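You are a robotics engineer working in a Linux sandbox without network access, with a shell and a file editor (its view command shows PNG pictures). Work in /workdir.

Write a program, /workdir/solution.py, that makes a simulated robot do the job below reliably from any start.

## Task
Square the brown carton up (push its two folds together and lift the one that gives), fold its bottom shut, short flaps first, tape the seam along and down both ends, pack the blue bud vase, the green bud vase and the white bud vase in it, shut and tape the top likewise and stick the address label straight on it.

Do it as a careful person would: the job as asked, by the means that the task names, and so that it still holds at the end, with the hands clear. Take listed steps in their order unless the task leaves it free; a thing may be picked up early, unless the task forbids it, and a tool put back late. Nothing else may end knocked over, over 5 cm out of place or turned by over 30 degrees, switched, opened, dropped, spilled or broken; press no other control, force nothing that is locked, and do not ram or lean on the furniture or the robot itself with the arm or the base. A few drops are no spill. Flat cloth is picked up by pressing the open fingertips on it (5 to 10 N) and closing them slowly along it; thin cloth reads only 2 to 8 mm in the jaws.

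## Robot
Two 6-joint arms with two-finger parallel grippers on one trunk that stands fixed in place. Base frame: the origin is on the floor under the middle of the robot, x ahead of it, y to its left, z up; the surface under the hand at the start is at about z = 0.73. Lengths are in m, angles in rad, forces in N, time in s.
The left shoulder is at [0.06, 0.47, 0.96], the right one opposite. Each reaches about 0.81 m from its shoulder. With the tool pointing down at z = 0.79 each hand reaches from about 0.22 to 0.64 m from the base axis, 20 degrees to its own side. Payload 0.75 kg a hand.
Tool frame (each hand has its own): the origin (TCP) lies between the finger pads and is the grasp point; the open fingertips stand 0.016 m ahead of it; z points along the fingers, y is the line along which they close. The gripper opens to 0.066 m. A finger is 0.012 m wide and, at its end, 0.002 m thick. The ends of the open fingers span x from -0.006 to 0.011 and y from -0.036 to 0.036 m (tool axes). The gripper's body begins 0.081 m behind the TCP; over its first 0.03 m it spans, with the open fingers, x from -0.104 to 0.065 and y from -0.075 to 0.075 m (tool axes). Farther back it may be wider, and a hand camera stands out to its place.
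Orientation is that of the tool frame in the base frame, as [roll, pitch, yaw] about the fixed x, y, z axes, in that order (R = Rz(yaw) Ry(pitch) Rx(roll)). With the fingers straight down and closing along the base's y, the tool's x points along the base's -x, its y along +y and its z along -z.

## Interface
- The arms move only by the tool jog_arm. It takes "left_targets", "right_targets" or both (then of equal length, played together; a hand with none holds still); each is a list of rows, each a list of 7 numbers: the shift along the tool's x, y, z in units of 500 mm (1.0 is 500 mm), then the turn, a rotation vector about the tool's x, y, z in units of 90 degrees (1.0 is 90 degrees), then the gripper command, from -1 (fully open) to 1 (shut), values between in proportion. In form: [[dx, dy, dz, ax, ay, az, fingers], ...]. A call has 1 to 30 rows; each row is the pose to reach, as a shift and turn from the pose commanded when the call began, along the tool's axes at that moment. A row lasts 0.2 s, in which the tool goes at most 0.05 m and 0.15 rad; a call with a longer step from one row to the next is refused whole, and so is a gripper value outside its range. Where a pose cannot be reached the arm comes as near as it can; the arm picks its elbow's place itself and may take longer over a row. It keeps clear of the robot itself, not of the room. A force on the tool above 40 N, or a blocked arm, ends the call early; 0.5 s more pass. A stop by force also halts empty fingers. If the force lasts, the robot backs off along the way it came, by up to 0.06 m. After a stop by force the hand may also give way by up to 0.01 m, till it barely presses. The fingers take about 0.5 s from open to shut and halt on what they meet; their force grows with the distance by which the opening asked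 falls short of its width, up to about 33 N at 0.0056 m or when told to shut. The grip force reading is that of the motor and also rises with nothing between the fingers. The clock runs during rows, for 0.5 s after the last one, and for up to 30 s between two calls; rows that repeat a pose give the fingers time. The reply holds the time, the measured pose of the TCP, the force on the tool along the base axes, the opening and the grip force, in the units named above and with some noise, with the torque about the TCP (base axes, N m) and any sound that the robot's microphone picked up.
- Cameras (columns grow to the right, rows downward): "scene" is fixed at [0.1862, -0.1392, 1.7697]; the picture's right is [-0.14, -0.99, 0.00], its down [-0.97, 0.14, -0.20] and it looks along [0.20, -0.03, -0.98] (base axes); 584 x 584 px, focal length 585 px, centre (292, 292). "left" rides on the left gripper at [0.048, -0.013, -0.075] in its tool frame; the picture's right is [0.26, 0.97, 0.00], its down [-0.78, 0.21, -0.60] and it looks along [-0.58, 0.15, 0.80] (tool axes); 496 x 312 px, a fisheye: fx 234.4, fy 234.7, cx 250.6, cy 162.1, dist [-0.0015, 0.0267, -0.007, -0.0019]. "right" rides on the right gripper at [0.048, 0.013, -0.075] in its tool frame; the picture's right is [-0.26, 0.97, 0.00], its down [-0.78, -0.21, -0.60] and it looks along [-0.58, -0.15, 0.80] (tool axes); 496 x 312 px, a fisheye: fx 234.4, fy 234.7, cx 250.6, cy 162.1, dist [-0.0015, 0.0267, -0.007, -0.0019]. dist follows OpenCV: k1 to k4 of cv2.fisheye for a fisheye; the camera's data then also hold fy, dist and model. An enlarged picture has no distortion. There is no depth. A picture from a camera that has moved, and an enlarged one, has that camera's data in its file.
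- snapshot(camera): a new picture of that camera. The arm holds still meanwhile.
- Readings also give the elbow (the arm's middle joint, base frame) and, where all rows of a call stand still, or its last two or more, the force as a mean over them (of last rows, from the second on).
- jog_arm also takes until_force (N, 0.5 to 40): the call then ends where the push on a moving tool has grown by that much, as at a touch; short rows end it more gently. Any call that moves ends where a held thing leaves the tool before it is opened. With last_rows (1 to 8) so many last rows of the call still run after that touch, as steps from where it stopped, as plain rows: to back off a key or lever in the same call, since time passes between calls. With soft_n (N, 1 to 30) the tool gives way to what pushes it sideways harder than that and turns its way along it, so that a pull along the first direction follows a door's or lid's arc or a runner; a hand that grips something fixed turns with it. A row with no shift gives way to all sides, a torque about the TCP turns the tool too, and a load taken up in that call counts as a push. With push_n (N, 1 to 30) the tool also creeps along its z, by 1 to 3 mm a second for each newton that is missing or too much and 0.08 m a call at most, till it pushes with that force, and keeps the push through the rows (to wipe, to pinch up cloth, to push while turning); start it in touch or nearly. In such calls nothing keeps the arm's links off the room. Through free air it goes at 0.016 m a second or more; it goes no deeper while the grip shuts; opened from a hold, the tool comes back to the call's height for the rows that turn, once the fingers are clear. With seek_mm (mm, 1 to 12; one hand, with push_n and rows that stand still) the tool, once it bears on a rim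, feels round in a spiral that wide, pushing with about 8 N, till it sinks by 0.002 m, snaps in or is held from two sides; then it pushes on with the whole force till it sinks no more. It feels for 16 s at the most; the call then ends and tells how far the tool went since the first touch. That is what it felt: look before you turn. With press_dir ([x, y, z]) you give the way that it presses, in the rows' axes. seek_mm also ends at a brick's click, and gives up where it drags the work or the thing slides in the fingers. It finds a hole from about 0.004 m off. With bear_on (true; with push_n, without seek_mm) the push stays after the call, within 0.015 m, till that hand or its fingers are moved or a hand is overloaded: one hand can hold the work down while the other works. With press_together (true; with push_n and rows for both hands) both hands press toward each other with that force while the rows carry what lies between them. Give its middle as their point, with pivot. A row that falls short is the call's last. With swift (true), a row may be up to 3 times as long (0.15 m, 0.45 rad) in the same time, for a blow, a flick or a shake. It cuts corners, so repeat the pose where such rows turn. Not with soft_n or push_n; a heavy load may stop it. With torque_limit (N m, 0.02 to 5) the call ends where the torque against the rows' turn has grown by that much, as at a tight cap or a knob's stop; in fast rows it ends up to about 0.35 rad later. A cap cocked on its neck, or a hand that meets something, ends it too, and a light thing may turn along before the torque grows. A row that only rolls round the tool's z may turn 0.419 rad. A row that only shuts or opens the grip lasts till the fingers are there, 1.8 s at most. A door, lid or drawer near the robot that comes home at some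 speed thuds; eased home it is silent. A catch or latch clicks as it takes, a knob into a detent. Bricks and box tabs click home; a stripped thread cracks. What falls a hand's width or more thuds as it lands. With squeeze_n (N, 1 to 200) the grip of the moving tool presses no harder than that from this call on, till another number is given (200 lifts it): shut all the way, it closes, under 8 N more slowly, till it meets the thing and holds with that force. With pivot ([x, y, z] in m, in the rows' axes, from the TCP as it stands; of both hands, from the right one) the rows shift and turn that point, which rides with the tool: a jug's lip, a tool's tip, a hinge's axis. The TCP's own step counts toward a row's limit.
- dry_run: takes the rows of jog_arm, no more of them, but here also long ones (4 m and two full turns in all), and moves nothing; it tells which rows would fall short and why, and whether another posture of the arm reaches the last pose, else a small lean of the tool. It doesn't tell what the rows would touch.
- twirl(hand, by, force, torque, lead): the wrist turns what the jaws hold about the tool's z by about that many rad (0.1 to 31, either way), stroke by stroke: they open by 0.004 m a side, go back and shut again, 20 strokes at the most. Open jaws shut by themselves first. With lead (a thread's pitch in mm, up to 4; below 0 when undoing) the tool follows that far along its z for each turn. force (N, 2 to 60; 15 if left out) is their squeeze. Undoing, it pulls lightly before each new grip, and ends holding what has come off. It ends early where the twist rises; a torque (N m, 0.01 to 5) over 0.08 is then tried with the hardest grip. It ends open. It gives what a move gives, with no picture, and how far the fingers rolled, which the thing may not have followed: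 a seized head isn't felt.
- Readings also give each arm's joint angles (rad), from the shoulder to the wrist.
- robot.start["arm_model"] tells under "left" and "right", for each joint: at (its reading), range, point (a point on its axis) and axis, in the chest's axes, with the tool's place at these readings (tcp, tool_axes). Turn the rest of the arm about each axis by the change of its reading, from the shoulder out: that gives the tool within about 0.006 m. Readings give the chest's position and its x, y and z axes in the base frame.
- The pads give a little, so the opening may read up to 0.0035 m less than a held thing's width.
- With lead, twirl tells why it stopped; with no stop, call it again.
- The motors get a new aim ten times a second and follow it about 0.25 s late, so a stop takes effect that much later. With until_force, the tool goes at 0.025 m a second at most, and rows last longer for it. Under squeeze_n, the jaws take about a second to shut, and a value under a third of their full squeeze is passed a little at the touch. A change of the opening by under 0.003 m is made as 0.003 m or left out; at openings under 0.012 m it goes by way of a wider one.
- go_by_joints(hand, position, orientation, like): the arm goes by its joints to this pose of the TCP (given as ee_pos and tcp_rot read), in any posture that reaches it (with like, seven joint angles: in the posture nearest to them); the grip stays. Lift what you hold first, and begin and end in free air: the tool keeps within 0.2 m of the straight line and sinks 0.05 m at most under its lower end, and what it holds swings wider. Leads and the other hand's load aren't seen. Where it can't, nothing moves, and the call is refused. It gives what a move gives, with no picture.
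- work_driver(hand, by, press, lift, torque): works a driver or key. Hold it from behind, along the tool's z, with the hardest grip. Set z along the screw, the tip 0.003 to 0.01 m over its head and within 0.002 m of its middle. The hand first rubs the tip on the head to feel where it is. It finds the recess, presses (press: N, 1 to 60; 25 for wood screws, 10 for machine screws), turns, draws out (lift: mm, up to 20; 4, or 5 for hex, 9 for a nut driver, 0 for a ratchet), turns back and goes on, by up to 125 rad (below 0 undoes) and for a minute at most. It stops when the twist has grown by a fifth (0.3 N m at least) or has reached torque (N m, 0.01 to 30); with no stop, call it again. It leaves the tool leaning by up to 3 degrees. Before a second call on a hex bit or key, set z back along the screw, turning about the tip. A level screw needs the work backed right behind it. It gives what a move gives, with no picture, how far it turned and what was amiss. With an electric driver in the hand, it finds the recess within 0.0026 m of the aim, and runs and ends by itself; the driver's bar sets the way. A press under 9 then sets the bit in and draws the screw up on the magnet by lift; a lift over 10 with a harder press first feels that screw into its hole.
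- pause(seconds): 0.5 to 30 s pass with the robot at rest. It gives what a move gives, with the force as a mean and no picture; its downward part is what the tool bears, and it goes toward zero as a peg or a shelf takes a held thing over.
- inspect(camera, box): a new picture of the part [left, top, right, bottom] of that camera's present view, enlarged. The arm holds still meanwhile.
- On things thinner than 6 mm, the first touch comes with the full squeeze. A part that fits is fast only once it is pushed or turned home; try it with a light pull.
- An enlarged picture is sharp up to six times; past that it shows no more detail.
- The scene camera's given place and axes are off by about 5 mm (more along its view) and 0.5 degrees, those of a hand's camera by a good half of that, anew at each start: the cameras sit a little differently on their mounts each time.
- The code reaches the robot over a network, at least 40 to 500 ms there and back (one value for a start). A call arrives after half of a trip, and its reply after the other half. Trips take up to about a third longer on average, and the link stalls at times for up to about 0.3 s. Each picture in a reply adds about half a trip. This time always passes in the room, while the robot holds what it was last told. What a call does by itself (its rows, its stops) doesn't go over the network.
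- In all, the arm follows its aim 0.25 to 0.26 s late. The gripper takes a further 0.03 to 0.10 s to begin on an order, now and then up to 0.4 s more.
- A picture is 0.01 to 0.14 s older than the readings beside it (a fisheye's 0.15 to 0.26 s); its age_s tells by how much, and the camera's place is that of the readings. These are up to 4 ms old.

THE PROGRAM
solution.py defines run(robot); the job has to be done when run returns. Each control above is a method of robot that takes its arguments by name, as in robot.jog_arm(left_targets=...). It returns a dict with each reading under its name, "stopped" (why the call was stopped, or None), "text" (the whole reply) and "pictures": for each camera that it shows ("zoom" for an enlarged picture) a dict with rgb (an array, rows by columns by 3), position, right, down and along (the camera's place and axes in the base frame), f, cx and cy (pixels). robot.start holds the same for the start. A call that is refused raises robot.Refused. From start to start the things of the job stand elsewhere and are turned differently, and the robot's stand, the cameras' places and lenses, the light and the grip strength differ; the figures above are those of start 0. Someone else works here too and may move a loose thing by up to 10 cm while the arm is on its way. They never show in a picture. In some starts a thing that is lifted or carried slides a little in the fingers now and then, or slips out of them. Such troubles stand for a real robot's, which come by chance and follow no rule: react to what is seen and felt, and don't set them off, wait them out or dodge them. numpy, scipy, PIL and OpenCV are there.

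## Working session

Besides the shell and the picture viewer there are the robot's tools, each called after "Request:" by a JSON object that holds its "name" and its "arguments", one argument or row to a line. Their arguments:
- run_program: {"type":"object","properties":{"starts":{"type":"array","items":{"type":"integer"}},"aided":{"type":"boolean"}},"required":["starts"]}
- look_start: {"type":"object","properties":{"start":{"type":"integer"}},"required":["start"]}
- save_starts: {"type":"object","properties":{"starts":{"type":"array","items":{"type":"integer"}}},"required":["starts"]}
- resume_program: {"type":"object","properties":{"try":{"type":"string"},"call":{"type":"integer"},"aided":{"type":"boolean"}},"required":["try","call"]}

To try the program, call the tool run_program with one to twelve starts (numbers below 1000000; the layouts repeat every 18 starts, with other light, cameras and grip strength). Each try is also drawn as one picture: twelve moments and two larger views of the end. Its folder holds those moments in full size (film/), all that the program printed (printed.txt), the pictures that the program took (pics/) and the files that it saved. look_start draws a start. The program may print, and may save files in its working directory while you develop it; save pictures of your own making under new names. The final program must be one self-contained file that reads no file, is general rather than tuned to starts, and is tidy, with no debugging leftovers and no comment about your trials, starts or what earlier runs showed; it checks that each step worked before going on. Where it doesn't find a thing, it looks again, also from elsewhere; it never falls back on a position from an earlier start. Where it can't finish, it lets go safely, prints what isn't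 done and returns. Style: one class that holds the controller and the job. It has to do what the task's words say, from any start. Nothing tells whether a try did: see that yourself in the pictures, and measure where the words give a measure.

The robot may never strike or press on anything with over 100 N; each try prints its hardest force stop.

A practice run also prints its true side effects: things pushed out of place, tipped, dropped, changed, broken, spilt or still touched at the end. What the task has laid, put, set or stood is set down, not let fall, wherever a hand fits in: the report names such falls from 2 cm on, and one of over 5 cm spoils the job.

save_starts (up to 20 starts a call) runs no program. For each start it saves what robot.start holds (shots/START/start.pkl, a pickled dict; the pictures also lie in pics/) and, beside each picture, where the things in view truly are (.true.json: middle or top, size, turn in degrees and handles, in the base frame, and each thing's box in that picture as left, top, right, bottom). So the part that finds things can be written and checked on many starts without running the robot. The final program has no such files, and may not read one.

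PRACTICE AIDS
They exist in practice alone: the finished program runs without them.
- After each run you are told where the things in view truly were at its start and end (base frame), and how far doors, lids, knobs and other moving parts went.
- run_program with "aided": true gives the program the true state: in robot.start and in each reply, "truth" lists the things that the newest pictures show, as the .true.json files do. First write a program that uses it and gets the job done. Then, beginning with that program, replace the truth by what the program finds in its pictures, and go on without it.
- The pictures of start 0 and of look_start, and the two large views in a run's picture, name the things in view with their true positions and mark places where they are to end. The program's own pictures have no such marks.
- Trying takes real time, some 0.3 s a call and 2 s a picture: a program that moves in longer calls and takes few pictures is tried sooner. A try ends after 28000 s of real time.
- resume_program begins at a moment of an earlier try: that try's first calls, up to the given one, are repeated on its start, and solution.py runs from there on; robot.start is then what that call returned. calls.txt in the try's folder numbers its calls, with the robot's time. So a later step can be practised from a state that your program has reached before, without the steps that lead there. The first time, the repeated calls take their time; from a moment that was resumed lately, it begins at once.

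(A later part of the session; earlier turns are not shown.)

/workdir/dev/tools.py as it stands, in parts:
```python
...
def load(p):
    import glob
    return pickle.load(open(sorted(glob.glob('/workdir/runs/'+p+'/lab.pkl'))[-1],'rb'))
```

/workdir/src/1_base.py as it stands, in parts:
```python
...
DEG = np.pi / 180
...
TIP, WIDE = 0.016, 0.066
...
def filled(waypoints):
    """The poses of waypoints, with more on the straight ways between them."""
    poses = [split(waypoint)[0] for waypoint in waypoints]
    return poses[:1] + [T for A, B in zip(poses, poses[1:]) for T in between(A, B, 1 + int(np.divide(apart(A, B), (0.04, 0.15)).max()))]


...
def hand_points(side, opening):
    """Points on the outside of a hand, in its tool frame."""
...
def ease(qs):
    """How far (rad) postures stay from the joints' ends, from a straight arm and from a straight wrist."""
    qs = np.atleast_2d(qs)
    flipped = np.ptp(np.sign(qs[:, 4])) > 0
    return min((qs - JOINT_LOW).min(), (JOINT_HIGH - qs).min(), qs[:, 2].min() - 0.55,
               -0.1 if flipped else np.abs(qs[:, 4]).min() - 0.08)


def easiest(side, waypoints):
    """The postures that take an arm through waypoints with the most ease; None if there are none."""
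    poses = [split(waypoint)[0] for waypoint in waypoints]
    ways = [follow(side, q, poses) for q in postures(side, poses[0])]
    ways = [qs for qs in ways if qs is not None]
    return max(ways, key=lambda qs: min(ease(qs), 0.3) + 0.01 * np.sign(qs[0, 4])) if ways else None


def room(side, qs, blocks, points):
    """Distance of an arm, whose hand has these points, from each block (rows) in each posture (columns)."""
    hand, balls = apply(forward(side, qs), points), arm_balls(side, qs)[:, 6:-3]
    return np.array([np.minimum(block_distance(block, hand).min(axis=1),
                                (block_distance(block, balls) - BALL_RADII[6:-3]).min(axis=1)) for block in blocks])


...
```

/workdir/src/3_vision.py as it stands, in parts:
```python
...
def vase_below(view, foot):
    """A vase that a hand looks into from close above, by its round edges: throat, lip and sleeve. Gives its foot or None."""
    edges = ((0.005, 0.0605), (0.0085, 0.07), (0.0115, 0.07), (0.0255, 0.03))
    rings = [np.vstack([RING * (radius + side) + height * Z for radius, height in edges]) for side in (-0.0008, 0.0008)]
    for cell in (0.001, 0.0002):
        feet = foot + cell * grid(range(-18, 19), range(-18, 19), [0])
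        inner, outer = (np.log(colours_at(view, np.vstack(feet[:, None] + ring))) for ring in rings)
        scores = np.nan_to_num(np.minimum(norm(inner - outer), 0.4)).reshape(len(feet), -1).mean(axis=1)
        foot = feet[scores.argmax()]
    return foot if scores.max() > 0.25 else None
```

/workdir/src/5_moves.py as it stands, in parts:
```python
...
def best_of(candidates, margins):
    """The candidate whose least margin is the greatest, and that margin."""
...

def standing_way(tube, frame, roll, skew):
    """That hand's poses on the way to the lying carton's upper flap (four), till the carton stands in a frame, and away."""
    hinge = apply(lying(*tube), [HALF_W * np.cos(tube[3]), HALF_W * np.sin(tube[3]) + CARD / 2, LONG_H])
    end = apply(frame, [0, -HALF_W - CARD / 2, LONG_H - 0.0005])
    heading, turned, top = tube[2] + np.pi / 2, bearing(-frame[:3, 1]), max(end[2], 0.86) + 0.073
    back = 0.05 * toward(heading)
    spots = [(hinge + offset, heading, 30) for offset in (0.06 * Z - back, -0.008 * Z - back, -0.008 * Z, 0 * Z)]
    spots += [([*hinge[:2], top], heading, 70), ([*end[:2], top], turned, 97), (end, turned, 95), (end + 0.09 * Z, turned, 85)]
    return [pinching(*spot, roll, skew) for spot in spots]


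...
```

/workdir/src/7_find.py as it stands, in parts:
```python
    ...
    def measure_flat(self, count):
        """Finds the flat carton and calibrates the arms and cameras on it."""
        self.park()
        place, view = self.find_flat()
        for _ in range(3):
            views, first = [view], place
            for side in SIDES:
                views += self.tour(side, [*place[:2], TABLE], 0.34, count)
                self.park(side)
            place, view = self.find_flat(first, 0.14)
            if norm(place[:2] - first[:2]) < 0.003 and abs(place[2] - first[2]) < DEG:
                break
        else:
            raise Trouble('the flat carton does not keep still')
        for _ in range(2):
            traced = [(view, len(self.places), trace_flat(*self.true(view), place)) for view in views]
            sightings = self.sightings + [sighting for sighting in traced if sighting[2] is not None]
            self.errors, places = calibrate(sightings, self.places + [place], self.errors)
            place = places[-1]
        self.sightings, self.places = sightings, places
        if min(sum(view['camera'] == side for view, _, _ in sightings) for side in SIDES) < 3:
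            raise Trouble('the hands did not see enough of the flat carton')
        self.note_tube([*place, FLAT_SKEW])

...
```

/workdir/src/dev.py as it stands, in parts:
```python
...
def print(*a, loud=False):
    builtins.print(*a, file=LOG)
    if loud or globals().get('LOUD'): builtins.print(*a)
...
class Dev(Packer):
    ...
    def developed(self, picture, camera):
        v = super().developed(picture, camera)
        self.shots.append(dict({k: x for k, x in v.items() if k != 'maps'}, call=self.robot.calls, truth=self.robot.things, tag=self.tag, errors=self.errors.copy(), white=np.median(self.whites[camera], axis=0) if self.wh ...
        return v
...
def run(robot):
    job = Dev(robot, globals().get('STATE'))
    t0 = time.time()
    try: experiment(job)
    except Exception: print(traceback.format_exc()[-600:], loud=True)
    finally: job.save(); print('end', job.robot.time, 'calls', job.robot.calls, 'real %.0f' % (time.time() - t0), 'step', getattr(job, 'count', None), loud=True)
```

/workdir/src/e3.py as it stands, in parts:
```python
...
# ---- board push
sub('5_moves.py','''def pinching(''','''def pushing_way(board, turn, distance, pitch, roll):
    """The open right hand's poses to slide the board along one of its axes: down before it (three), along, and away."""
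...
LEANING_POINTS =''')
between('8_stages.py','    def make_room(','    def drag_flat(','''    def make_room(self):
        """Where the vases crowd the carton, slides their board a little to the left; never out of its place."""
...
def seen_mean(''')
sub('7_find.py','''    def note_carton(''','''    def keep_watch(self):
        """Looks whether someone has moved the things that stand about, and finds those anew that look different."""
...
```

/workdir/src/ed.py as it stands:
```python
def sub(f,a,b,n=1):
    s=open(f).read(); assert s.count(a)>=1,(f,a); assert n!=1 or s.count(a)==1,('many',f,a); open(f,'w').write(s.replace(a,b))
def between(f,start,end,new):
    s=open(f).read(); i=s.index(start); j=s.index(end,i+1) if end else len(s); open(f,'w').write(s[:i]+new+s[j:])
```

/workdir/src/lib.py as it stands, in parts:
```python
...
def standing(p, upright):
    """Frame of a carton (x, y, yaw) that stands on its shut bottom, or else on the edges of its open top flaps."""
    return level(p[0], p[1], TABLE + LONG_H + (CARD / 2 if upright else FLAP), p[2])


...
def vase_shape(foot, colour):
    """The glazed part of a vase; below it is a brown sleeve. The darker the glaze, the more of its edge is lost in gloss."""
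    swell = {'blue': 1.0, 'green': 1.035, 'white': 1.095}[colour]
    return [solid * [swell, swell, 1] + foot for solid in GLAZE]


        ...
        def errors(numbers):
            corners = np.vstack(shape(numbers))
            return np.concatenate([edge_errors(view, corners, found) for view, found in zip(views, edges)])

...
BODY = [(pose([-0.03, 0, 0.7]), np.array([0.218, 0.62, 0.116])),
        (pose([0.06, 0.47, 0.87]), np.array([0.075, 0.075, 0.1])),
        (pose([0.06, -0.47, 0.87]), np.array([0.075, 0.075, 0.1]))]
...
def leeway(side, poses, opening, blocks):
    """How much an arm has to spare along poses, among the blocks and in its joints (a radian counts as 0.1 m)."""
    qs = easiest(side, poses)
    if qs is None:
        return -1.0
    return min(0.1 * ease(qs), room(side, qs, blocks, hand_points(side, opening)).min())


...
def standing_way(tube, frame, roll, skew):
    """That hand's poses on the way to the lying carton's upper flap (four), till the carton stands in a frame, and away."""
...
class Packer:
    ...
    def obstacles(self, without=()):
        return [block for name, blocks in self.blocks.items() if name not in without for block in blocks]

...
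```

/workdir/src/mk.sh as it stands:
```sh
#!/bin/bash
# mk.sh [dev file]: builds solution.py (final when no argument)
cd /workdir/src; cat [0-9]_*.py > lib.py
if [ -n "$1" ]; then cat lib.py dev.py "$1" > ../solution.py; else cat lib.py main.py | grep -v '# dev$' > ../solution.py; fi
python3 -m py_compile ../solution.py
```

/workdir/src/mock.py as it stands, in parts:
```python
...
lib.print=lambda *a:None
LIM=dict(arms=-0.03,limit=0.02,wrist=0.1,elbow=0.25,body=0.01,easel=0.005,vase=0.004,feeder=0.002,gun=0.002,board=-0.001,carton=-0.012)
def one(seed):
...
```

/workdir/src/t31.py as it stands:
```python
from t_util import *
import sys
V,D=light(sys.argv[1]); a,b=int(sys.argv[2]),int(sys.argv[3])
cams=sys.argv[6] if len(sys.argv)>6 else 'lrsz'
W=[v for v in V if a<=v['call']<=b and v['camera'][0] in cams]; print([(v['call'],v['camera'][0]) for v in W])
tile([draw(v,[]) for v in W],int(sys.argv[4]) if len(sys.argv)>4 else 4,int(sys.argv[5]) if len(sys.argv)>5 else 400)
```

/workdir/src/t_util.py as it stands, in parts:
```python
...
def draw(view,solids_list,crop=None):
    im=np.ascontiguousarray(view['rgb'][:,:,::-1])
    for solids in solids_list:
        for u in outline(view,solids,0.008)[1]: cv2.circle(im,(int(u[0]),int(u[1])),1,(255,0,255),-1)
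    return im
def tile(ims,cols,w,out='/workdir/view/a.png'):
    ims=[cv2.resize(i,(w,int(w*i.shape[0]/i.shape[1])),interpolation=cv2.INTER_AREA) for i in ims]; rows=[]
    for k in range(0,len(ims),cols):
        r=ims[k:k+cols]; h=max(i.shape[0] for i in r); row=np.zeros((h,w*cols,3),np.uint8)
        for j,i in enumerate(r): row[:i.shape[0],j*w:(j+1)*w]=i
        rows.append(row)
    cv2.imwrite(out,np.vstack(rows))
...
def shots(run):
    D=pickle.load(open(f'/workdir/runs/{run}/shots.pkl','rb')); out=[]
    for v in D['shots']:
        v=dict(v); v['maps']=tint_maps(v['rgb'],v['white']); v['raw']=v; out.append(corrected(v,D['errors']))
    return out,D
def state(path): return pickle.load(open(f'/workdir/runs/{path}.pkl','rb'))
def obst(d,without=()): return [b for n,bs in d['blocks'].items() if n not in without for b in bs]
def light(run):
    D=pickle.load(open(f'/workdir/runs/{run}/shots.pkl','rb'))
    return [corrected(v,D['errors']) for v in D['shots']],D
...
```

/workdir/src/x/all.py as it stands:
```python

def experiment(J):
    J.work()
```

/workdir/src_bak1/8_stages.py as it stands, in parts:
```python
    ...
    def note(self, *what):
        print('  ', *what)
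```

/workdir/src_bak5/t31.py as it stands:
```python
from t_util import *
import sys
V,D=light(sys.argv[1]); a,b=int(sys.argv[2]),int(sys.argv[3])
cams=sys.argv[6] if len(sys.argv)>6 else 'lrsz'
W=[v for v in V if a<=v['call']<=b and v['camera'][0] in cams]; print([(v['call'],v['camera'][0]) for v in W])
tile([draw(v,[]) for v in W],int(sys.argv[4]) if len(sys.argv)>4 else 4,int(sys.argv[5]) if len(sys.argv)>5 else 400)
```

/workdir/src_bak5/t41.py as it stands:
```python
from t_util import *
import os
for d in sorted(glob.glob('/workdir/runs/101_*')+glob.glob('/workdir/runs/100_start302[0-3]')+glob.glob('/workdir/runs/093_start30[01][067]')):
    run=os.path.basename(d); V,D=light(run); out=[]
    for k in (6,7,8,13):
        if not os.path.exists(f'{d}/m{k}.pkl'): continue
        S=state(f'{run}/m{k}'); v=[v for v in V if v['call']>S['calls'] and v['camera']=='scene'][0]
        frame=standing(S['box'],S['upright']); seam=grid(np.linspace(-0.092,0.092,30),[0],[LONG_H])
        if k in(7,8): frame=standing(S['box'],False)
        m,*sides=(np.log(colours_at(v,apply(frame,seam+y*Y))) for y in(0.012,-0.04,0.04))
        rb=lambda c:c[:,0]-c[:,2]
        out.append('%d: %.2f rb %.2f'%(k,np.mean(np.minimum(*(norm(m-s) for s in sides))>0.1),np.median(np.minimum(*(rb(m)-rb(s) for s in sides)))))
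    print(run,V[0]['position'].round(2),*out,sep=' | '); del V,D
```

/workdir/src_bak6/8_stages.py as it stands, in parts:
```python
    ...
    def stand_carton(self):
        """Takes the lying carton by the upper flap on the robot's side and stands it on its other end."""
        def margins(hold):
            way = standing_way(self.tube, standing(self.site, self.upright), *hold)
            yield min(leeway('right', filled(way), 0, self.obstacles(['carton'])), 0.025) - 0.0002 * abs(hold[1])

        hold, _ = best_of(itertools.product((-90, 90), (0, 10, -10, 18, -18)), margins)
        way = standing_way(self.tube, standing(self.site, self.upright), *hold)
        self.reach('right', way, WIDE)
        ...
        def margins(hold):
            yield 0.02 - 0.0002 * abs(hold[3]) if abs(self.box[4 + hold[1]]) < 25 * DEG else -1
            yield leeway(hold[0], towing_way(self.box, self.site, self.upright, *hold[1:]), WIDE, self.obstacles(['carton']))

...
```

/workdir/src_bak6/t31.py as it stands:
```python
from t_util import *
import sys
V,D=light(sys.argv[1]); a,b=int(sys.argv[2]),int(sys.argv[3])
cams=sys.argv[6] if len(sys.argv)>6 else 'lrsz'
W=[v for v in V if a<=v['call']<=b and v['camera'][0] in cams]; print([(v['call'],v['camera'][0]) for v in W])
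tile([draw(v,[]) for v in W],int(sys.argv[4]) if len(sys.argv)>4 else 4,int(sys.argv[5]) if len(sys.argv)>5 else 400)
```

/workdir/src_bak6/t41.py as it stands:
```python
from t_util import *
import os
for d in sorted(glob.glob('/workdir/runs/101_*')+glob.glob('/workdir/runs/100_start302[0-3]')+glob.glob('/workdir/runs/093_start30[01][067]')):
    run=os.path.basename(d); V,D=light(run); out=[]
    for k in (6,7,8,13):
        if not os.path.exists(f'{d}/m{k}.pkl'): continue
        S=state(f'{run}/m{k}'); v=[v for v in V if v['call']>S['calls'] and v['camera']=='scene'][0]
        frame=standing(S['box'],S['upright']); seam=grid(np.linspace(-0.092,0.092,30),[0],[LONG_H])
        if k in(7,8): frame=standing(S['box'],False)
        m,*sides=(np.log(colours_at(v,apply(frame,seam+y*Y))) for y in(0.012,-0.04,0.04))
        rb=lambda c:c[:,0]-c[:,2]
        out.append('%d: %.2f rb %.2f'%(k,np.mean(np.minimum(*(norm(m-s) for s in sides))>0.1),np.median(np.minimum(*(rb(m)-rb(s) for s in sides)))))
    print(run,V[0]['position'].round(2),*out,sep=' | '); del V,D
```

View /workdir/view/a.png

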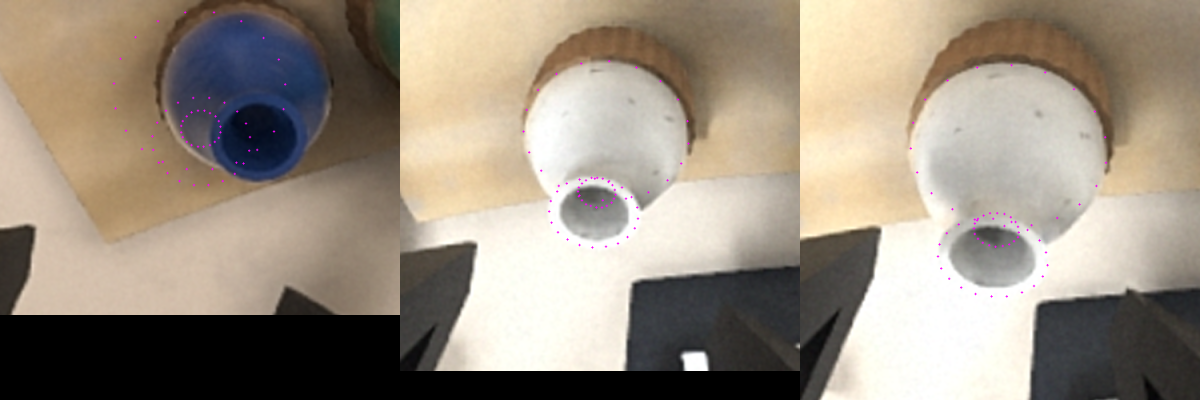

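```bash
cd /workdir/src; cat > t42.py <<'EOF'
from t_util import *
from t41 import vb
for m in ('m1','m7','m8','m9'): print(m,state('118_start4013/'+m)['vases'])
V,D=light('118_start4013'); W=[v for v in V if 540<=v['call']<=600]; print([(v['call'],v['camera'][0]) for v in W])
d=state('118_start4013/m8')
tile([draw(v,[vase_shape(f,c) for c,f in d['vases'].items()]) for v in W if v['call'] in range(543,556) or v['camera']=='left' and v['call']>570][:8],4,350)
EOF
python3 t42.py; sed -n '/^STEP 8/,/^STEP 9/p' ../runs/118_start4013/log.txt | grep "vase \|relay\|watch" | cut -c1-100
```

```text
m1 {'blue': array([0.443, 0.107, 0.742]), 'green': array([0.442, 0.204, 0.742]), 'white': array([0.361, 0.155, 0.742])}
m7 {'blue': array([0.443, 0.107, 0.742]), 'green': array([0.442, 0.204, 0.742]), 'white': array([0.361, 0.155, 0.742])}
m8 {'blue': array([0.443, 0.107, 0.742]), 'green': array([0.442, 0.204, 0.742]), 'white': array([0.361, 0.155, 0.742])}
m9 {'green': array([0.443, 0.203, 0.742]), 'white': array([0.362, 0.155, 0.742])}
[(540, 'r'), (544, 's'), (547, 'l'), (553, 'l'), (554, 's'), (560, 's'), (561, 's'), (565, 'l'), (570, 's'), (573, 'l'), (577, 'r'), (581, 'r'), (584, 'r'), (587, 'r'), (591, 's'), (594, 'l'), (600, 'l')]
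   watch [0.06, 0.01, 0.0, 0.0, 0.01]
   relay [0.345 0.015 0.73 ] 0.020838658504736915
Trouble with packing the blue vase: the blue vase has been moved.
TROUBLE 8 call 553 <run_path>.Trouble: the blue vase has been moved
    self.relay(colour, slot[2])
  File "solution.py", line 2069, in relay
    raise Trouble(f'the {colour} vase has been moved')
<run_path>.Trouble: the blue vase has been moved
   watch [0.96, 0.1, 0.0, 0.0, 0.02]
   relay [0.345 0.015 0.73 ] 0.020935361075372208
   vase blue [-0.2  1.4  0. ]
   vase blue [0.2 0.2 0. ]
   vase blue [-1.2  0.2  0. ]
   vase blue [ 0.2 -0.6  0. ]
```

View /workdir/view/a.png

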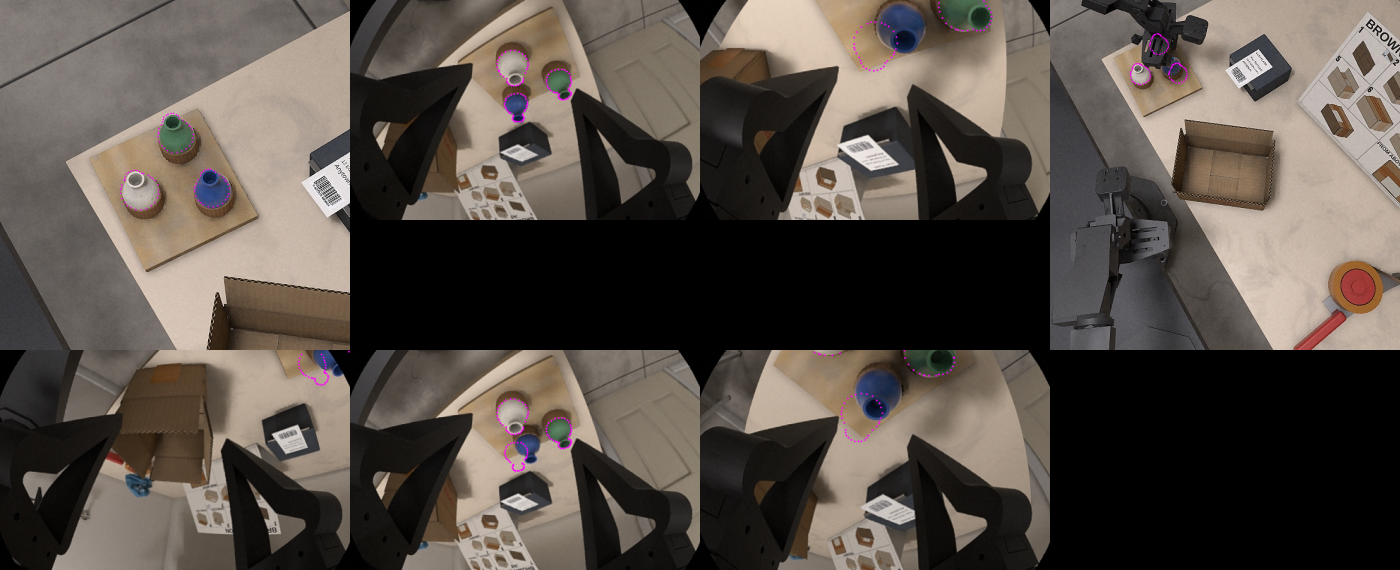

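```bash
cd /workdir/src; sed -i 's/return foot if scores.max() > 0.25 else None/return foot if scores.max() > 0.2 else None/' 3_vision.py; sed -n '/^# .*arm/,$p' 1_base.py | sed -n '/def hand_points/,$p' | head -90; cat > t43.py <<'EOF'
from t_util import *
d=state('118_start4016/m2'); print(d['tube'], d['errors'][18:24]/DEG)
site=np.array([0.405,-0.175,2.478]); B=obst(d,['carton'])
for hold in itertools.product((-90, 90), (0, 10, -10, 18, -18)):
    way=standing_way(d['tube'],standing(site,False),*hold); qs=easiest('right',filled(way))
    if qs is None: print(hold,None); continue
    q1=easiest('right',way[:4])
    print(hold,round(leeway('right',filled(way),0,B),4),room('right',q1,BODY,hand_points('right',0)).min(axis=1),room('right',q1-d['errors'][18:24],BODY,hand_points('right',WIDE)).min(axis=1), np.round(q1[1],2))
EOF
python3 t43.py
```

```text
[ 0.359 -0.216 -1.366  1.597] [ 0.98  -0.149  0.12  -4.627  1.113  1.107]
(-90, 0) -0.004 [0.029 0.532 0.065] [0.017 0.54  0.065] [ 1.56  0.08  2.68 -1.55  1.01  1.13]
(-90, 10) 0.0071 [0.027 0.51  0.09 ] [0.014 0.516 0.084] [ 1.59  0.16  2.55 -1.33  1.11  0.99]
(-90, -10) None
(-90, 18) 0.0151 [0.024 0.491 0.104] [0.012 0.498 0.097] [ 1.58  0.23  2.44 -1.19  1.2   0.9 ]
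(-90, -18) None
(90, 0) -0.0113 [0.029 0.577 0.019] [0.017 0.587 0.014] [ 1.56  0.08  2.68 -1.55  1.01 -2.01]
(90, 10) None
(90, -10) -0.0035 [0.027 0.56  0.043] [0.014 0.569 0.037] [ 1.59  0.16  2.55 -1.33  1.11 -2.16]
(90, 18) None
(90, -18) 0.0019 [0.024 0.543 0.059] [0.012 0.543 0.055] [ 1.58  0.23  2.44 -1.19  1.2  -2.24]
```

```bash
cd /workdir/src; sed -n 60,289p 1_base.py
```

```text
def inverse(T):
    return pose(-T[:3, :3].T @ T[:3, 3], T[:3, :3].T)


def apply(T, points):
    """Points given in the frame T (or in each of an array of frames), in the frame that T is given in."""
    points = np.asarray(points, float)
    if T.ndim == 2:
        return points @ T[:3, :3].T + T[:3, 3]
    return points @ T[:, :3, :3].transpose(0, 2, 1) + T[:, None, :3, 3]


def shifted(T, offset):
    return pose(T[:3, 3] + offset, T[:3, :3])


def split(waypoint):
    """Pose and push of a waypoint, which is a pose alone or a pose with a force to push with."""
    return waypoint if isinstance(waypoint, tuple) else (waypoint, np.zeros(3))


def carry(T, waypoints):
    """Waypoints given in the frame T, in the frame that T is given in."""
    return [(T @ place, T[:3, :3] @ push) for place, push in map(split, waypoints)]


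def raised(waypoint, height):
    return shifted(split(waypoint)[0], height * Z)


def above(side, waypoint, height):
    """The pose from which a hand comes down to a waypoint: higher, and a little nearer to its shoulder."""
    T = split(waypoint)[0]
    return shifted(T, height * (Z + 0.3 * unit((SHOULDER[side] - T[:3, 3]) * [1, 1, 0])))


def twist(vector):
    """The pose for a shift and a rotation vector."""
    return pose(vector[:3], Rotation.from_rotvec(vector[3:]).as_matrix())


def rotation_vector(R):
    return Rotation.from_matrix(R).as_rotvec()


def norm(v):
    return np.linalg.norm(v, axis=-1)


def unit(v):
    return np.asarray(v, float) / (norm(v)[..., None] + 1e-12)


def wrap(angle):
    return (angle + np.pi) % (2 * np.pi) - np.pi


def bearing(v):
    return np.arctan2(v[1], v[0])


def toward(heading):
    return np.array([np.cos(heading), np.sin(heading), 0.0])


def apart(A, B):
    """Distance and angle between two poses."""
    return norm(A[:3, 3] - B[:3, 3]), np.arccos(np.clip((np.sum(A[:3, :3] * B[:3, :3]) - 1) / 2, -1, 1))


def between(A, B, count):
    """So many poses on the straight way from A to B, B being the last."""
    parts = np.arange(1, count + 1)[:, None] / count
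    turns = Rotation.from_rotvec(parts * rotation_vector(A[:3, :3].T @ B[:3, :3])).as_matrix()
    return list(pose(A[:3, 3] + parts * (B[:3, 3] - A[:3, 3]), A[:3, :3] @ turns))


def filled(waypoints):
    """The poses of waypoints, with more on the straight ways between them."""
    poses = [split(waypoint)[0] for waypoint in waypoints]
    return poses[:1] + [T for A, B in zip(poses, poses[1:]) for T in between(A, B, 1 + int(np.divide(apart(A, B), (0.04, 0.15)).max()))]


def tool(heading, pitch, roll=0.0):
    """Orientation of a tool that points toward a heading, pitch degrees below level; at roll 0 its camera is under it."""
    return spin(2, heading) @ spin(1, (90 + pitch) * DEG) @ spin(2, roll * DEG)


def tip_at(point, R, x=0.003, y=0.0):
    """Tool pose that brings the spot (x, y) of the fingers' end to a point."""
    return pose(np.asarray(point) - R @ [x, y, TIP], R)


def tip_of(T, x=0.003, y=0.0):
    return apply(T, [x, y, TIP])


# ---------------------------------------------------------------- kinematics

def chain(side, q):
    """Tool pose, elbow, wrist and joint axes of a posture, or of an array of postures."""
    s, q = SIGN[side], np.asarray(q).T
    waist = spin(2, s * q[0])
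    elbow = SHOULDER[side] + (waist @ spin(1, q[1] + ELBOW_BEND))[..., 2] * UPPER_ARM
    fore = waist @ spin(1, q[1] + q[2])
    wrist = elbow + fore[..., 2] * FOREARM
    rolled = fore @ spin(2, s * q[3])
    R = rolled @ spin(1, q[4]) @ spin(2, s * q[5])
    axes = [s * waist[..., 2], waist[..., 1], waist[..., 1], s * fore[..., 2], rolled[..., 1], s * R[..., 2]]
    return pose(wrist + R[..., 2] * HAND, R), elbow, wrist, np.array(axes)


def forward(side, q):
    return chain(side, q)[0]


def postures(side, T):
    """The joint angles that give a tool pose: with the wrist bent either way, or none."""
    wrist = T[:3, 3] - HAND * T[:3, 2] - SHOULDER[side]
    cosine = (wrist @ wrist - UPPER_ARM ** 2 - FOREARM ** 2) / (2 * UPPER_ARM * FOREARM)
    if abs(cosine) > 0.975:
        return []
    s, waist, bend = SIGN[side], bearing(wrist), np.arccos(cosine)
    shoulder = (np.arctan2(norm(wrist[:2]), wrist[2]) - ELBOW_BEND
                - np.arctan2(FOREARM * np.sin(bend), UPPER_ARM + FOREARM * cosine))
    M = (spin(2, waist) @ spin(1, shoulder + bend + ELBOW_BEND)).T @ T[:3, :3]
    a, b, c = np.arctan2(M[1, 2], M[0, 2]), np.arccos(np.clip(M[2, 2], -1, 1)), np.arctan2(M[2, 1], -M[2, 0])
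    arm = [s * waist, shoulder, bend + ELBOW_BEND]
    return [np.array(arm + [s * a, b, s * c]), np.array(arm + [s * wrap(a + np.pi), -b, s * wrap(c + np.pi)])]


def within_reach(side, T):
    """A pose, drawn toward the shoulder if it lies a little beyond the arm's reach."""
    wrist = T[:3, 3] - HAND * T[:3, 2] - SHOULDER[side]
    return shifted(T, -unit(wrist) * np.clip(norm(wrist) - 0.598, 0, 0.025))


def give(side, q, force, load):
    """How far the soft joints yield to the arm's weight, to a push with that force and to a load (mass, centre)."""
    T, elbow, wrist, axes = chain(side, q)
    pivots = np.array([SHOULDER[side], SHOULDER[side], elbow, wrist, wrist, wrist])
    upper, fore, hand = elbow - SHOULDER[side], wrist - elbow, T[:3, 3] - wrist
    arms = np.array([0 * Z, 0.059 * upper + 0.046 * fore + 0.012 * hand, 0.019 * fore + 0.008 * hand,
                     0.055 * hand, 0.04 * hand, 0 * Z])
    moments = np.cross(T[:3, 3] - pivots, force) + np.cross(apply(T, load[1]) - pivots, 9.81 * load[0] * Z)
    return np.sum(axes * (np.cross(arms, Z) + moments / JOINT_STIFFNESS[:, None]), axis=1)


def grid(*ranges):
    return np.array(list(itertools.product(*ranges)), float)


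def hand_points(side, opening):
    """Points on the outside of a hand, in its tool frame."""
    half = 500 * opening
    fingers = [grid((back, 0, front), (-y - half, -half, half, y + half), [z])
               for back, front, y, z in ((-1, 7, 2, 16), (-10, 12, 10, 0), (-19, 19, 24, -24), (-28, 28, 32, -50))]
    rail = [grid((-20, 0, 20), (-76, -52, 52, 76), (-70, -98)), grid((-40, 30), (-26, 0, 26), (-70, -98))]
    camera = grid((42, 65), (4 * SIGN[side], 24 * SIGN[side]), (-68, -92))
    housing = grid((-112, -92, -72, -50), (-28, 0, 28), (-94, -134))
    wrist = grid((-32, 0, 32), (-32, 0, 32), (-134, -165, -200, -230))
    return np.vstack(fingers + rail + [camera, housing, wrist]) / 1000


HAND_BALLS = np.array([[0, 0, -0.025], [0, -0.045, -0.085], [0, 0.045, -0.085], [-0.08, 0, -0.114],
                       [0.053, 0, -0.08], [0, 0, -0.14], [0, 0, -0.2]])
BALL_RADII = np.array([0.045, 0.045, 0.045, 0.047, 0.03, 0.05, 0.05] + [0.05] * 5 + [0.06] * 4)


def arm_balls(side, q):
    """Centres of the balls that cover an arm, for an array of postures."""
    T, elbow, wrist, _ = chain(side, q)
    fore = [wrist + (elbow - wrist) * part for part in (0.2, 0.4, 0.6, 0.8, 1.0)]
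    upper = [elbow + (SHOULDER[side] - elbow) * part for part in (0.25, 0.5, 0.75, 1.0)]
    return np.concatenate([apply(T, HAND_BALLS), np.stack(fore + upper, axis=1)], axis=1)


def block_distance(block, points):
    """Distance of points from a block (pose, half sizes, or radius and half height); negative inside it."""
    local = (points - block[0][:3, 3]) @ block[0][:3, :3]
    if len(block[1]) == 2:
        local = np.stack([norm(local[..., :2]), local[..., 2]], axis=-1)
    over = np.abs(local) - block[1]
    return norm(np.maximum(over, 0)) + np.minimum(over.max(axis=-1), 0)


def follow(side, q, poses):
    """Postures for a row of poses, each the nearest to the one before; None if a pose is out of reach."""
    found = []
    for T in poses:
        options = postures(side, T)
        if not options:
            return None
        for option in options:
            option[3::2] = q[3::2] + wrap(option[3::2] - q[3::2])
        q = options[np.abs(np.array(options) - q).sum(axis=1).argmin()]
        found.append(q)
    return np.array(found)


def ease(qs):
    """How far (rad) postures stay from the joints' ends, from a straight arm and from a straight wrist."""
    qs = np.atleast_2d(qs)
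    flipped = np.ptp(np.sign(qs[:, 4])) > 0
    return min((qs - JOINT_LOW).min(), (JOINT_HIGH - qs).min(), qs[:, 2].min() - 0.55,
               -0.1 if flipped else np.abs(qs[:, 4]).min() - 0.08)


def easiest(side, waypoints):
    """The postures that take an arm through waypoints with the most ease; None if there are none."""
    poses = [split(waypoint)[0] for waypoint in waypoints]
    ways = [follow(side, q, poses) for q in postures(side, poses[0])]
    ways = [qs for qs in ways if qs is not None]
    return max(ways, key=lambda qs: min(ease(qs), 0.3) + 0.01 * np.sign(qs[0, 4])) if ways else None


def room(side, qs, blocks, points):
    """Distance of an arm, whose hand has these points, from each block (rows) in each posture (columns)."""
    hand, balls = apply(forward(side, qs), points), arm_balls(side, qs)[:, 6:-3]
    return np.array([np.minimum(block_distance(block, hand).min(axis=1),
                                (block_distance(block, balls) - BALL_RADII[6:-3]).min(axis=1)) for block in blocks])


def arm_gap(left, right):
    """Distance between the arms for each pair of postures."""
    spans = norm(arm_balls('left', left)[:, :, None] - arm_balls('right', right)[:, None])
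    return (spans - BALL_RADII - BALL_RADII[:, None]).min(axis=(1, 2))
```

```bash
cd /workdir/src; python3 - <<'EOF'
from ed import *
f='5_moves.py'
sub(f,"def standing_way(tube, frame, roll, skew):","def standing_way(tube, frame, roll, skew, pitch):")
sub(f,"spots = [(hinge + offset, heading, 30) for offset","spots = [(hinge + offset, heading, pitch) for offset")
f='8_stages.py'
sub(f,"""            yield min(leeway('right', filled(way), 0, self.obstacles(['carton'])), 0.025) - 0.0002 * abs(hold[1])

        hold, _ = best_of(itertools.product((-90, 90), (0, 10, -10, 18, -18)), margins)
""","""            cost = 0.0002 * abs(hold[1]) + 0.0004 * (hold[2] - 30)
            yield min(leeway('right', filled(way), 0, self.obstacles(['carton'])), 0.025) - cost
            yield leeway('right', way[:4], WIDE, self.blocks['robot']) - 0.012 - cost

        hold, _ = best_of(itertools.product((-90, 90), (0, 10, -10, 18, -18), (30, 38)), margins)
        self.note('hold', hold)  # dev
""")
EOF
cat > t43.py <<'EOF'
from t_util import *
d=state('118_start4016/m2')
site=np.array([0.405,-0.175,2.478]); B=obst(d,['carton'])
for hold in itertools.product((-90,), (0, 10, 18),(30,38)):
    way=standing_way(d['tube'],standing(site,False),*hold); qs=easiest('right',filled(way))
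    if qs is None: print(hold,None); continue
    q1=easiest('right',way[:4])
    print(hold,round(leeway('right',filled(way),0,B),4),ease(q1),room('right',q1,BODY,hand_points('right',0)).min(axis=1),room('right',q1-d['errors'][18:24],BODY,hand_points('right',WIDE)).min(axis=1), np.round(q1[1],2))
EOF
./mk.sh x/all.py; python3 t43.py; grep -n "JOINT_LOW\s*=\|JOINT_HIGH\s*=\|JOINT_LOW," 1_base.py
```

```text
(-90, 0, 30) -0.004 0.42443473795691933 [0.029 0.532 0.065] [0.017 0.54  0.065] [ 1.56  0.08  2.68 -1.55  1.01  1.13]
(-90, 0, 38) -0.004 0.4550140414632753 [0.048 0.531 0.076] [0.028 0.537 0.072] [ 1.47 -0.04  2.65 -1.43  0.86  0.88]
(-90, 10, 30) 0.0071 0.5552526046642514 [0.027 0.51  0.09 ] [0.014 0.516 0.084] [ 1.59  0.16  2.55 -1.33  1.11  0.99]
(-90, 10, 38) 0.0071 0.5814003237249086 [0.045 0.508 0.093] [0.025 0.513 0.088] [ 1.51  0.06  2.53 -1.22  1.01  0.76]
(-90, 18, 30) 0.0151 0.6624372777833059 [0.024 0.491 0.104] [0.012 0.498 0.097] [ 1.58  0.23  2.44 -1.19  1.2   0.9 ]
(-90, 18, 38) 0.0151 0.6855332169964852 [0.041 0.49  0.107] [0.023 0.496 0.101] [ 1.52  0.14  2.42 -1.1   1.12  0.69]
26:JOINT_LOW = np.array([-3.054, -1.815, 0.035, -3.054, -1.8326, -3.054])
27:JOINT_HIGH = np.array([3.054, 1.2217, 3.1067, 3.054, 2.199, 3.054])
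```

```bash
cd /workdir/src; python3 - <<'EOF'
from ed import *
f='8_stages.py'
between(f,"""        def margins(hold):
            way = standing_way(""","""        self.note('hold', hold)""","""        def merit(hold):
            way = standing_way(self.tube, standing(self.site, self.upright), *hold)
            return (min(leeway('right', filled(way), 0, self.obstacles(['carton'])), 0.025) - 0.0002 * abs(hold[1])
                    + min(leeway('right', way[:4], WIDE, self.blocks['robot']), 0.036) - 0.0004 * hold[2])

        hold = max(itertools.product((-90, 90), (0, 10, -10, 18, -18), (30, 38)), key=merit)
""")
f='7_find.py'
sub(f,"""        self.sightings, self.places = sightings, places
""","""        self.sightings, self.places = [(dict(view, rgb=None, maps=None), k, edges) for view, k, edges in sightings], places
""")
f='dev.py'
sub(f,"        self.shots.append(dict({k: x for k, x in v.items() if k != 'maps'}, call=self.robot.calls, truth=self.robot.things, tag=self.tag, errors=self.errors.copy(), white=np.median(self.whites[camera], axis=0) if self.whites[camera] else np.ones(3), qs=dict(self.q)))",
"        with open('shots.stream', 'ab') as f: pickle.dump(dict({k: x for k, x in v.items() if k != 'maps'}, call=self.robot.calls, truth=self.robot.things, tag=self.tag, errors=self.errors.copy(), white=np.median(self.whites[camera], axis=0) if self.whites[camera] else np.ones(3), qs=dict(self.q)), f)")
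sub(f,"'step', getattr(job, 'count', None), loud=True)","'step', getattr(job, 'count', None), 'MB', __import__('resource').getrusage(0).ru_maxrss // 1024, loud=True)")
f='t_util.py'
sub(f,"""    D=pickle.load(open(f'/workdir/runs/{run}/shots.pkl','rb'))
    return [corrected""","""    D=pickle.load(open(f'/workdir/runs/{run}/shots.pkl','rb'))
    if not D['shots']:
        with open(f'/workdir/runs/{run}/shots.stream','rb') as f:
            while f.peek(1): D['shots'].append(pickle.load(f))
    return [corrected""")
EOF
sed -i "s/            bad=\[/            bad=[/" mock.py; sed -i 's/body=0.01,/body=0.028,/' mock.py; ./mk.sh x/all.py;  OMP_NUM_THREADS=1 OPENBLAS_NUM_THREADS=1 timeout 570 python3 mock.py 0:60 2>&1 | cut -c1-250
```

```text
4 | body 0.023 shut_and_tape/place_box
5 | feeder 0.001 square/open_carton
6 | body 0.023 shut_short/spread/place_box
8 | body 0.017 shut_short/spread/place_box/clamp/bring
9 | vase -0.002 square/open_carton | gun -0.004 square/open_carton
12 | body 0.003 shut_and_tape/take_gun
14 | vase -0.002 square/open_carton | wrist 0.072 square/open_carton
15 | body 0.023 g_flat/measure_tube/measure_flat/tour/travel
18 | feeder 0.001 square/make_room
21 | vase 0.002 square/open_carton
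22 | vase 0.003 square/open_carton
25 | body 0.011 shut_and_tape/take_gun
27 | vase 0.003 square/open_carton
28 | body 0.004 shut_and_tape/put_gun/let_go
29 | body 0.022 shut_and_tape/put_gun/let_go
31 | wrist 0.099 shut_and_tape/fold_long_flaps
33 | body 0.026 square/open_carton | vase 0.002 square/open_carton
36 | body 0.024 shut_and_tape/put_gun/let_go
37 | body 0.021 pack/place_box/clamp/bring
38 | body 0.011 stick_label/place_box/clamp/bring
51 | body 0.015 shut_and_tape/take_gun
52 | body 0.019 shut_and_tape/place_box/clamp/bring
54 | body 0.027 shut_and_tape/put_gun
n 60 failed 0 time 14 {'arms': [-0.029, -0.019, -0.018], 'limit': [0.039, 0.07, 0.128], 'wrist': [0.072, 0.14, 0.204], 'elbow': [0.302, 0.347, 0.497], 'body': [0.003, 0.019, 0.036], 'easel': [0.031, 0.05, 0.065], 'vase': [-0.002, 0.004, 0.017], 'feed
```

```bash
cd /workdir; cat > dev/sum.sh <<'EOF'
#!/bin/bash
# sum.sh RUNPREFIX: compact per-start summary of taping and checks
for d in /workdir/runs/$1_start*; do f=$d/log.txt; [ -f $f ] || continue
echo "$(basename $d) grip $(grep -m1 '   handle' $f | awk '{print $3}') dabs $(grep -c '^   gun \[ *-\?0.14 ' $f) legs $(grep '    leg ' $f | awk '{s=$3; sub(/\.\..*/,"",s); printf "%d ",2+2*length(s)}') label $(grep 'label on' $f | tail -1 | sed 's/.*\[\(.*\)\].*/\1/' | tr -s ' ') hold $(grep '   hold' $f | sed 's/.*hold //' | tr -d ' \n')"
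done
EOF
chmod +x dev/sum.sh; dev/sum.sh 118
```

```text
118_start4012 grip 24.7 dabs 23 legs 50 6  label  hold 
118_start4013 grip 33.1 dabs 22 legs 54 58 58 58  label  1.301 -1.605 -1.013 hold 
118_start4014 grip 27.3 dabs 11 legs 58 58  label  hold 
118_start4015 grip 33.1 dabs 22 legs 58 58 58 58  label  2.879 -1.347 1.281 hold 
118_start4016 grip 32.5 dabs 22 legs 58 44 58 58  label 1.324 0.146 0.992 hold 
118_start4017 grip 32.8 dabs 22 legs 58 58 58 58  label  4.414 -1.612 0.804 hold 
118_start4018 grip 33.3 dabs 22 legs 58 58 58 58  label  4.071 -1.82 0.795 hold 
118_start4019 grip 33.1 dabs 13 legs 58 58  label  hold 
118_start4020 grip 33.0 dabs 32 legs 54 58 58 58  label  3.903 -2.136 1.344 hold 
118_start4021 grip 33.0 dabs 22 legs 58 58 58 58  label -1.172 -3.726 1.272 hold 
118_start4022 grip 32.7 dabs 34 legs 54 58 58 28  label  4.791 -2.145 1.181 hold 
118_start4023 grip 25.5 dabs 22 legs 54 58 58 58  label  4.585 -1.513 1.228 hold 
```

```bash
cd /workdir; for r in 4012 4016 4022 4020; do echo $r; grep "    leg " runs/118_start$r/log.txt | cut -c1-50; done; grep -E '^   gun \[ *-?0.14 |snap|STEP (5|12)' runs/118_start4022/log.txt | awk 'NR%1==0' | grep -v "^   gun.*\[\]$" | cut -c1-110; grep -E '^   gun \[ *-?0.14 ' runs/118_start4022/log.txt | cut -c8-34 | uniq -c | tr '\n' ';' | tr -s ' '
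```

```text
4012
    leg left ########################.... (4mm + 2
    leg right ##...#.######..........#.... (4mm + 
4016
    leg left ############################ (4mm + 2
    leg right #####################..##### (4mm + 
    leg left ############################ (4mm + 2
    leg right ############################ (4mm + 
4022
    leg left ##########################.. (4mm + 2
    leg right ############################ (4mm + 
    leg left ############################ (4mm + 2
    leg right ###########.#..#####........ (4mm + 
4020
    leg left ##########################.. (4mm + 2
    leg right ################.########### (4mm + 
    leg left ############################ (4mm + 2
    leg right ######################.##### (4mm + 
STEP 5 shutting and taping the bottom
   gun [ -0.14  -0.04 120.  ] [-0.139  0.    -0.037] ['heard: rip']
   gun [ -0.14   -0.012 124.   ] [-0.139  0.004 -0.01 ] ['heard: rip']
   gun [ 0.14  -0.012 23.   ] [ 0.135  0.    -0.004] ['heard: rip']
   gun [ 0.14 -0.03 25.  ] [ 0.137  0.    -0.023] ['heard: rip']
   gun [ 0.14  -0.042 28.   ] [ 0.137 -0.    -0.035] ['heard: rip']
   >> 391 ['heard: snap']
   gun [ 0.19   0.036 45.   ] [ 0.184 -0.003  0.039] ['heard: snap']
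STEP 12 shutting and taping the top
   gun [ -0.14   -0.042 120.   ] [-0.136  0.    -0.04 ] ['heard: rip']
   >> 816 ['heard: snap, rip']
   gun [ -0.14   -0.012 124.   ] [-0.137  0.002 -0.009] ['heard: snap, rip']
   gun [ 0.14  -0.012 23.   ] [ 0.135  0.003 -0.006] ['heard: rip']
   gun [ 0.14  -0.042 28.   ] [ 0.138 -0.001 -0.039] ['heard: rip']
   >> 877 ['heard: snap']
   gun [ 0.19   0.036 45.   ] [0.187 0.    0.039] ['heard: snap']
 1 [ -0.14 0. 115. ] [-0.; 2 [ -0.14 -0.042 120. ] [; 2 [ -0.14 -0.04 120. ] [-0.; 2 [ -0.14 -0.012 124. ] [; 2 [ 0.14 -0.012 23. ] [ 0.; 1 [ 0.14 -0.03 25. ] [ 0.136; 1 [ 0.14 -0.03 25. ] [ 0.137; 2 [ 0.14 -0.042 28. ] [ 0.; 1 [ -0.14 0. 115. ] [-0.; 2 [ -0.14 -0.042 120. ] [; 2 [ -0.14 -0.012 124. ] [; 2 [ 0.14 -0.012 23. ] [ 0.; 1 [ 0.14 -0.03 25. ] [ 0.136; 1 [ 0.14 -0.03 25. ] [ 0.134; 2 [ 0.14 -0.027 25. ] [ 0.; 2 [ 0.14 -0.024 25. ] [ 0.; 1 [ 0.14 -0.03 25. ] [ 0.139; 1 [ 0.14 -0.03 25. ] [ 0.134; 2 [ 0.14 -0.027 25. ] [ 0.; 2 [ 0.14 -0.024 25. ] [ 0.; 2 [ 0.14 -0.042 28. ] [ 0.;
```

```bash
cd /workdir; for f in runs/1{0,1}[0-9]_start*/log.txt; do grep -E "^   gun \[.*rip|dab .*rip" $f | grep -B1 "snap, rip" | cut -c1-170 | sed "s|^|$(dirname $f | cut -c6-) |"; done | head -40; cd src; python3 t31.py 118_start4022 812 820 4 400 r; python3 - <<'EOF'
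from t_util import *
V,D=light('118_start4022'); W=[v for v in V if 885<=v['call']<=915 and v['camera']=='right']; print([v['call'] for v in W])
a=cv2.imread('/workdir/view/a.png'); tile([draw(v,[]) for v in W[-2:]],2,800,'/workdir/view/b.png'); cv2.imwrite('/workdir/view/a.png',np.vstack([a,cv2.imread('/workdir/view/b.png')]))
EOF
```

```text
100_start3021    gun [ 0.123 -0.021 31.   ] [ 0.12  -0.001 -0.016] ['heard: rip']
100_start3021    gun [ 0.123 -0.032 30.   ] [ 0.121 -0.001 -0.027] ['heard: snap, rip']
101_start4004    gun [ 0.123 -0.021 31.   ] [ 0.122  0.002 -0.02 ] ['heard: rip']
101_start4004    gun [ 0.123 -0.032 30.   ] [ 0.122  0.001 -0.032] ['heard: snap, rip']
104_start4006    gun [ -0.116  -0.04  108.      6.      3.   ] [-0.112  0.    -0.043] ['heard: rip']
104_start4006    gun [-0.09   0.013 85.     0.     6.   ] [-0.088  0.     0.012] ['heard: snap, rip']
104_start4007    gun [ 0.083  0.012 59.     0.     6.   ] [0.08  0.002 0.012] ['heard: rip']
104_start4007    gun [ 0.123 -0.032 30.   ] [ 0.12   0.    -0.028] ['heard: snap, rip']
104_start4009    gun [ 0.123 -0.021 31.   ] [ 0.12   0.    -0.018] ['heard: rip']
104_start4009    gun [ 0.123 -0.032 30.   ] [ 0.121  0.    -0.029] ['heard: snap, rip']
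104_start4011    gun [ 0.123 -0.021 31.   ] [ 0.121  0.    -0.019] ['heard: rip']
104_start4011    gun [ 0.123 -0.032 30.   ] [ 0.12  -0.001 -0.029] ['heard: snap, rip']
118_start4013    gun [ 0.14  -0.042 28.   ] [ 0.134  0.004 -0.041] ['heard: rip']
118_start4013    gun [ -0.14   -0.042 120.   ] [-0.136  0.001 -0.041] ['heard: rip, snap, rip']
118_start4015    gun [ 0.14  -0.042 28.   ] [ 0.136 -0.    -0.04 ] ['heard: rip']
118_start4015    gun [ -0.14   -0.042 120.   ] [-0.136 -0.002 -0.041] ['heard: rip, snap, rip']
118_start4016    gun [ -0.14   -0.042 120.   ] [-0.141 -0.    -0.042] ['heard: rip']
118_start4016    gun [ -0.14   -0.012 124.   ] [-0.136 -0.001 -0.01 ] ['heard: snap, rip']
118_start4017    gun [ 0.14  -0.042 28.   ] [ 0.136  0.002 -0.039] ['heard: rip']
118_start4017    gun [ -0.14   -0.042 120.   ] [-0.138  0.    -0.041] ['heard: rip, snap, rip']
118_start4018    gun [ 0.14  -0.042 28.   ] [ 0.136 -0.001 -0.037] ['heard: rip']
118_start4018    gun [ -0.14   -0.042 120.   ] [-0.136 -0.    -0.041] ['heard: rip, snap, rip']
118_start4020    gun [ -0.14   -0.042 120.   ] [-0.139 -0.003 -0.04 ] ['heard: rip']
118_start4020    gun [ -0.14   -0.012 124.   ] [-0.139 -0.002 -0.01 ] ['heard: snap, rip']
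118_start4021    gun [ 0.14  -0.042 28.   ] [ 0.138 -0.    -0.04 ] ['heard: rip']
118_start4021    gun [ -0.14   -0.042 120.   ] [-0.136 -0.001 -0.042] ['heard: rip, snap, rip']
118_start4022    gun [ -0.14   -0.042 120.   ] [-0.136  0.    -0.04 ] ['heard: rip']
118_start4022    gun [ -0.14   -0.012 124.   ] [-0.137  0.002 -0.009] ['heard: snap, rip']
118_start4023    gun [ 0.14  -0.042 28.   ] [ 0.138  0.001 -0.039] ['heard: rip']
118_start4023    gun [ -0.14   -0.042 120.   ] [-0.138  0.    -0.042] ['heard: rip, snap, rip']
[(814, 'r'), (818, 'r')]
[903]
```

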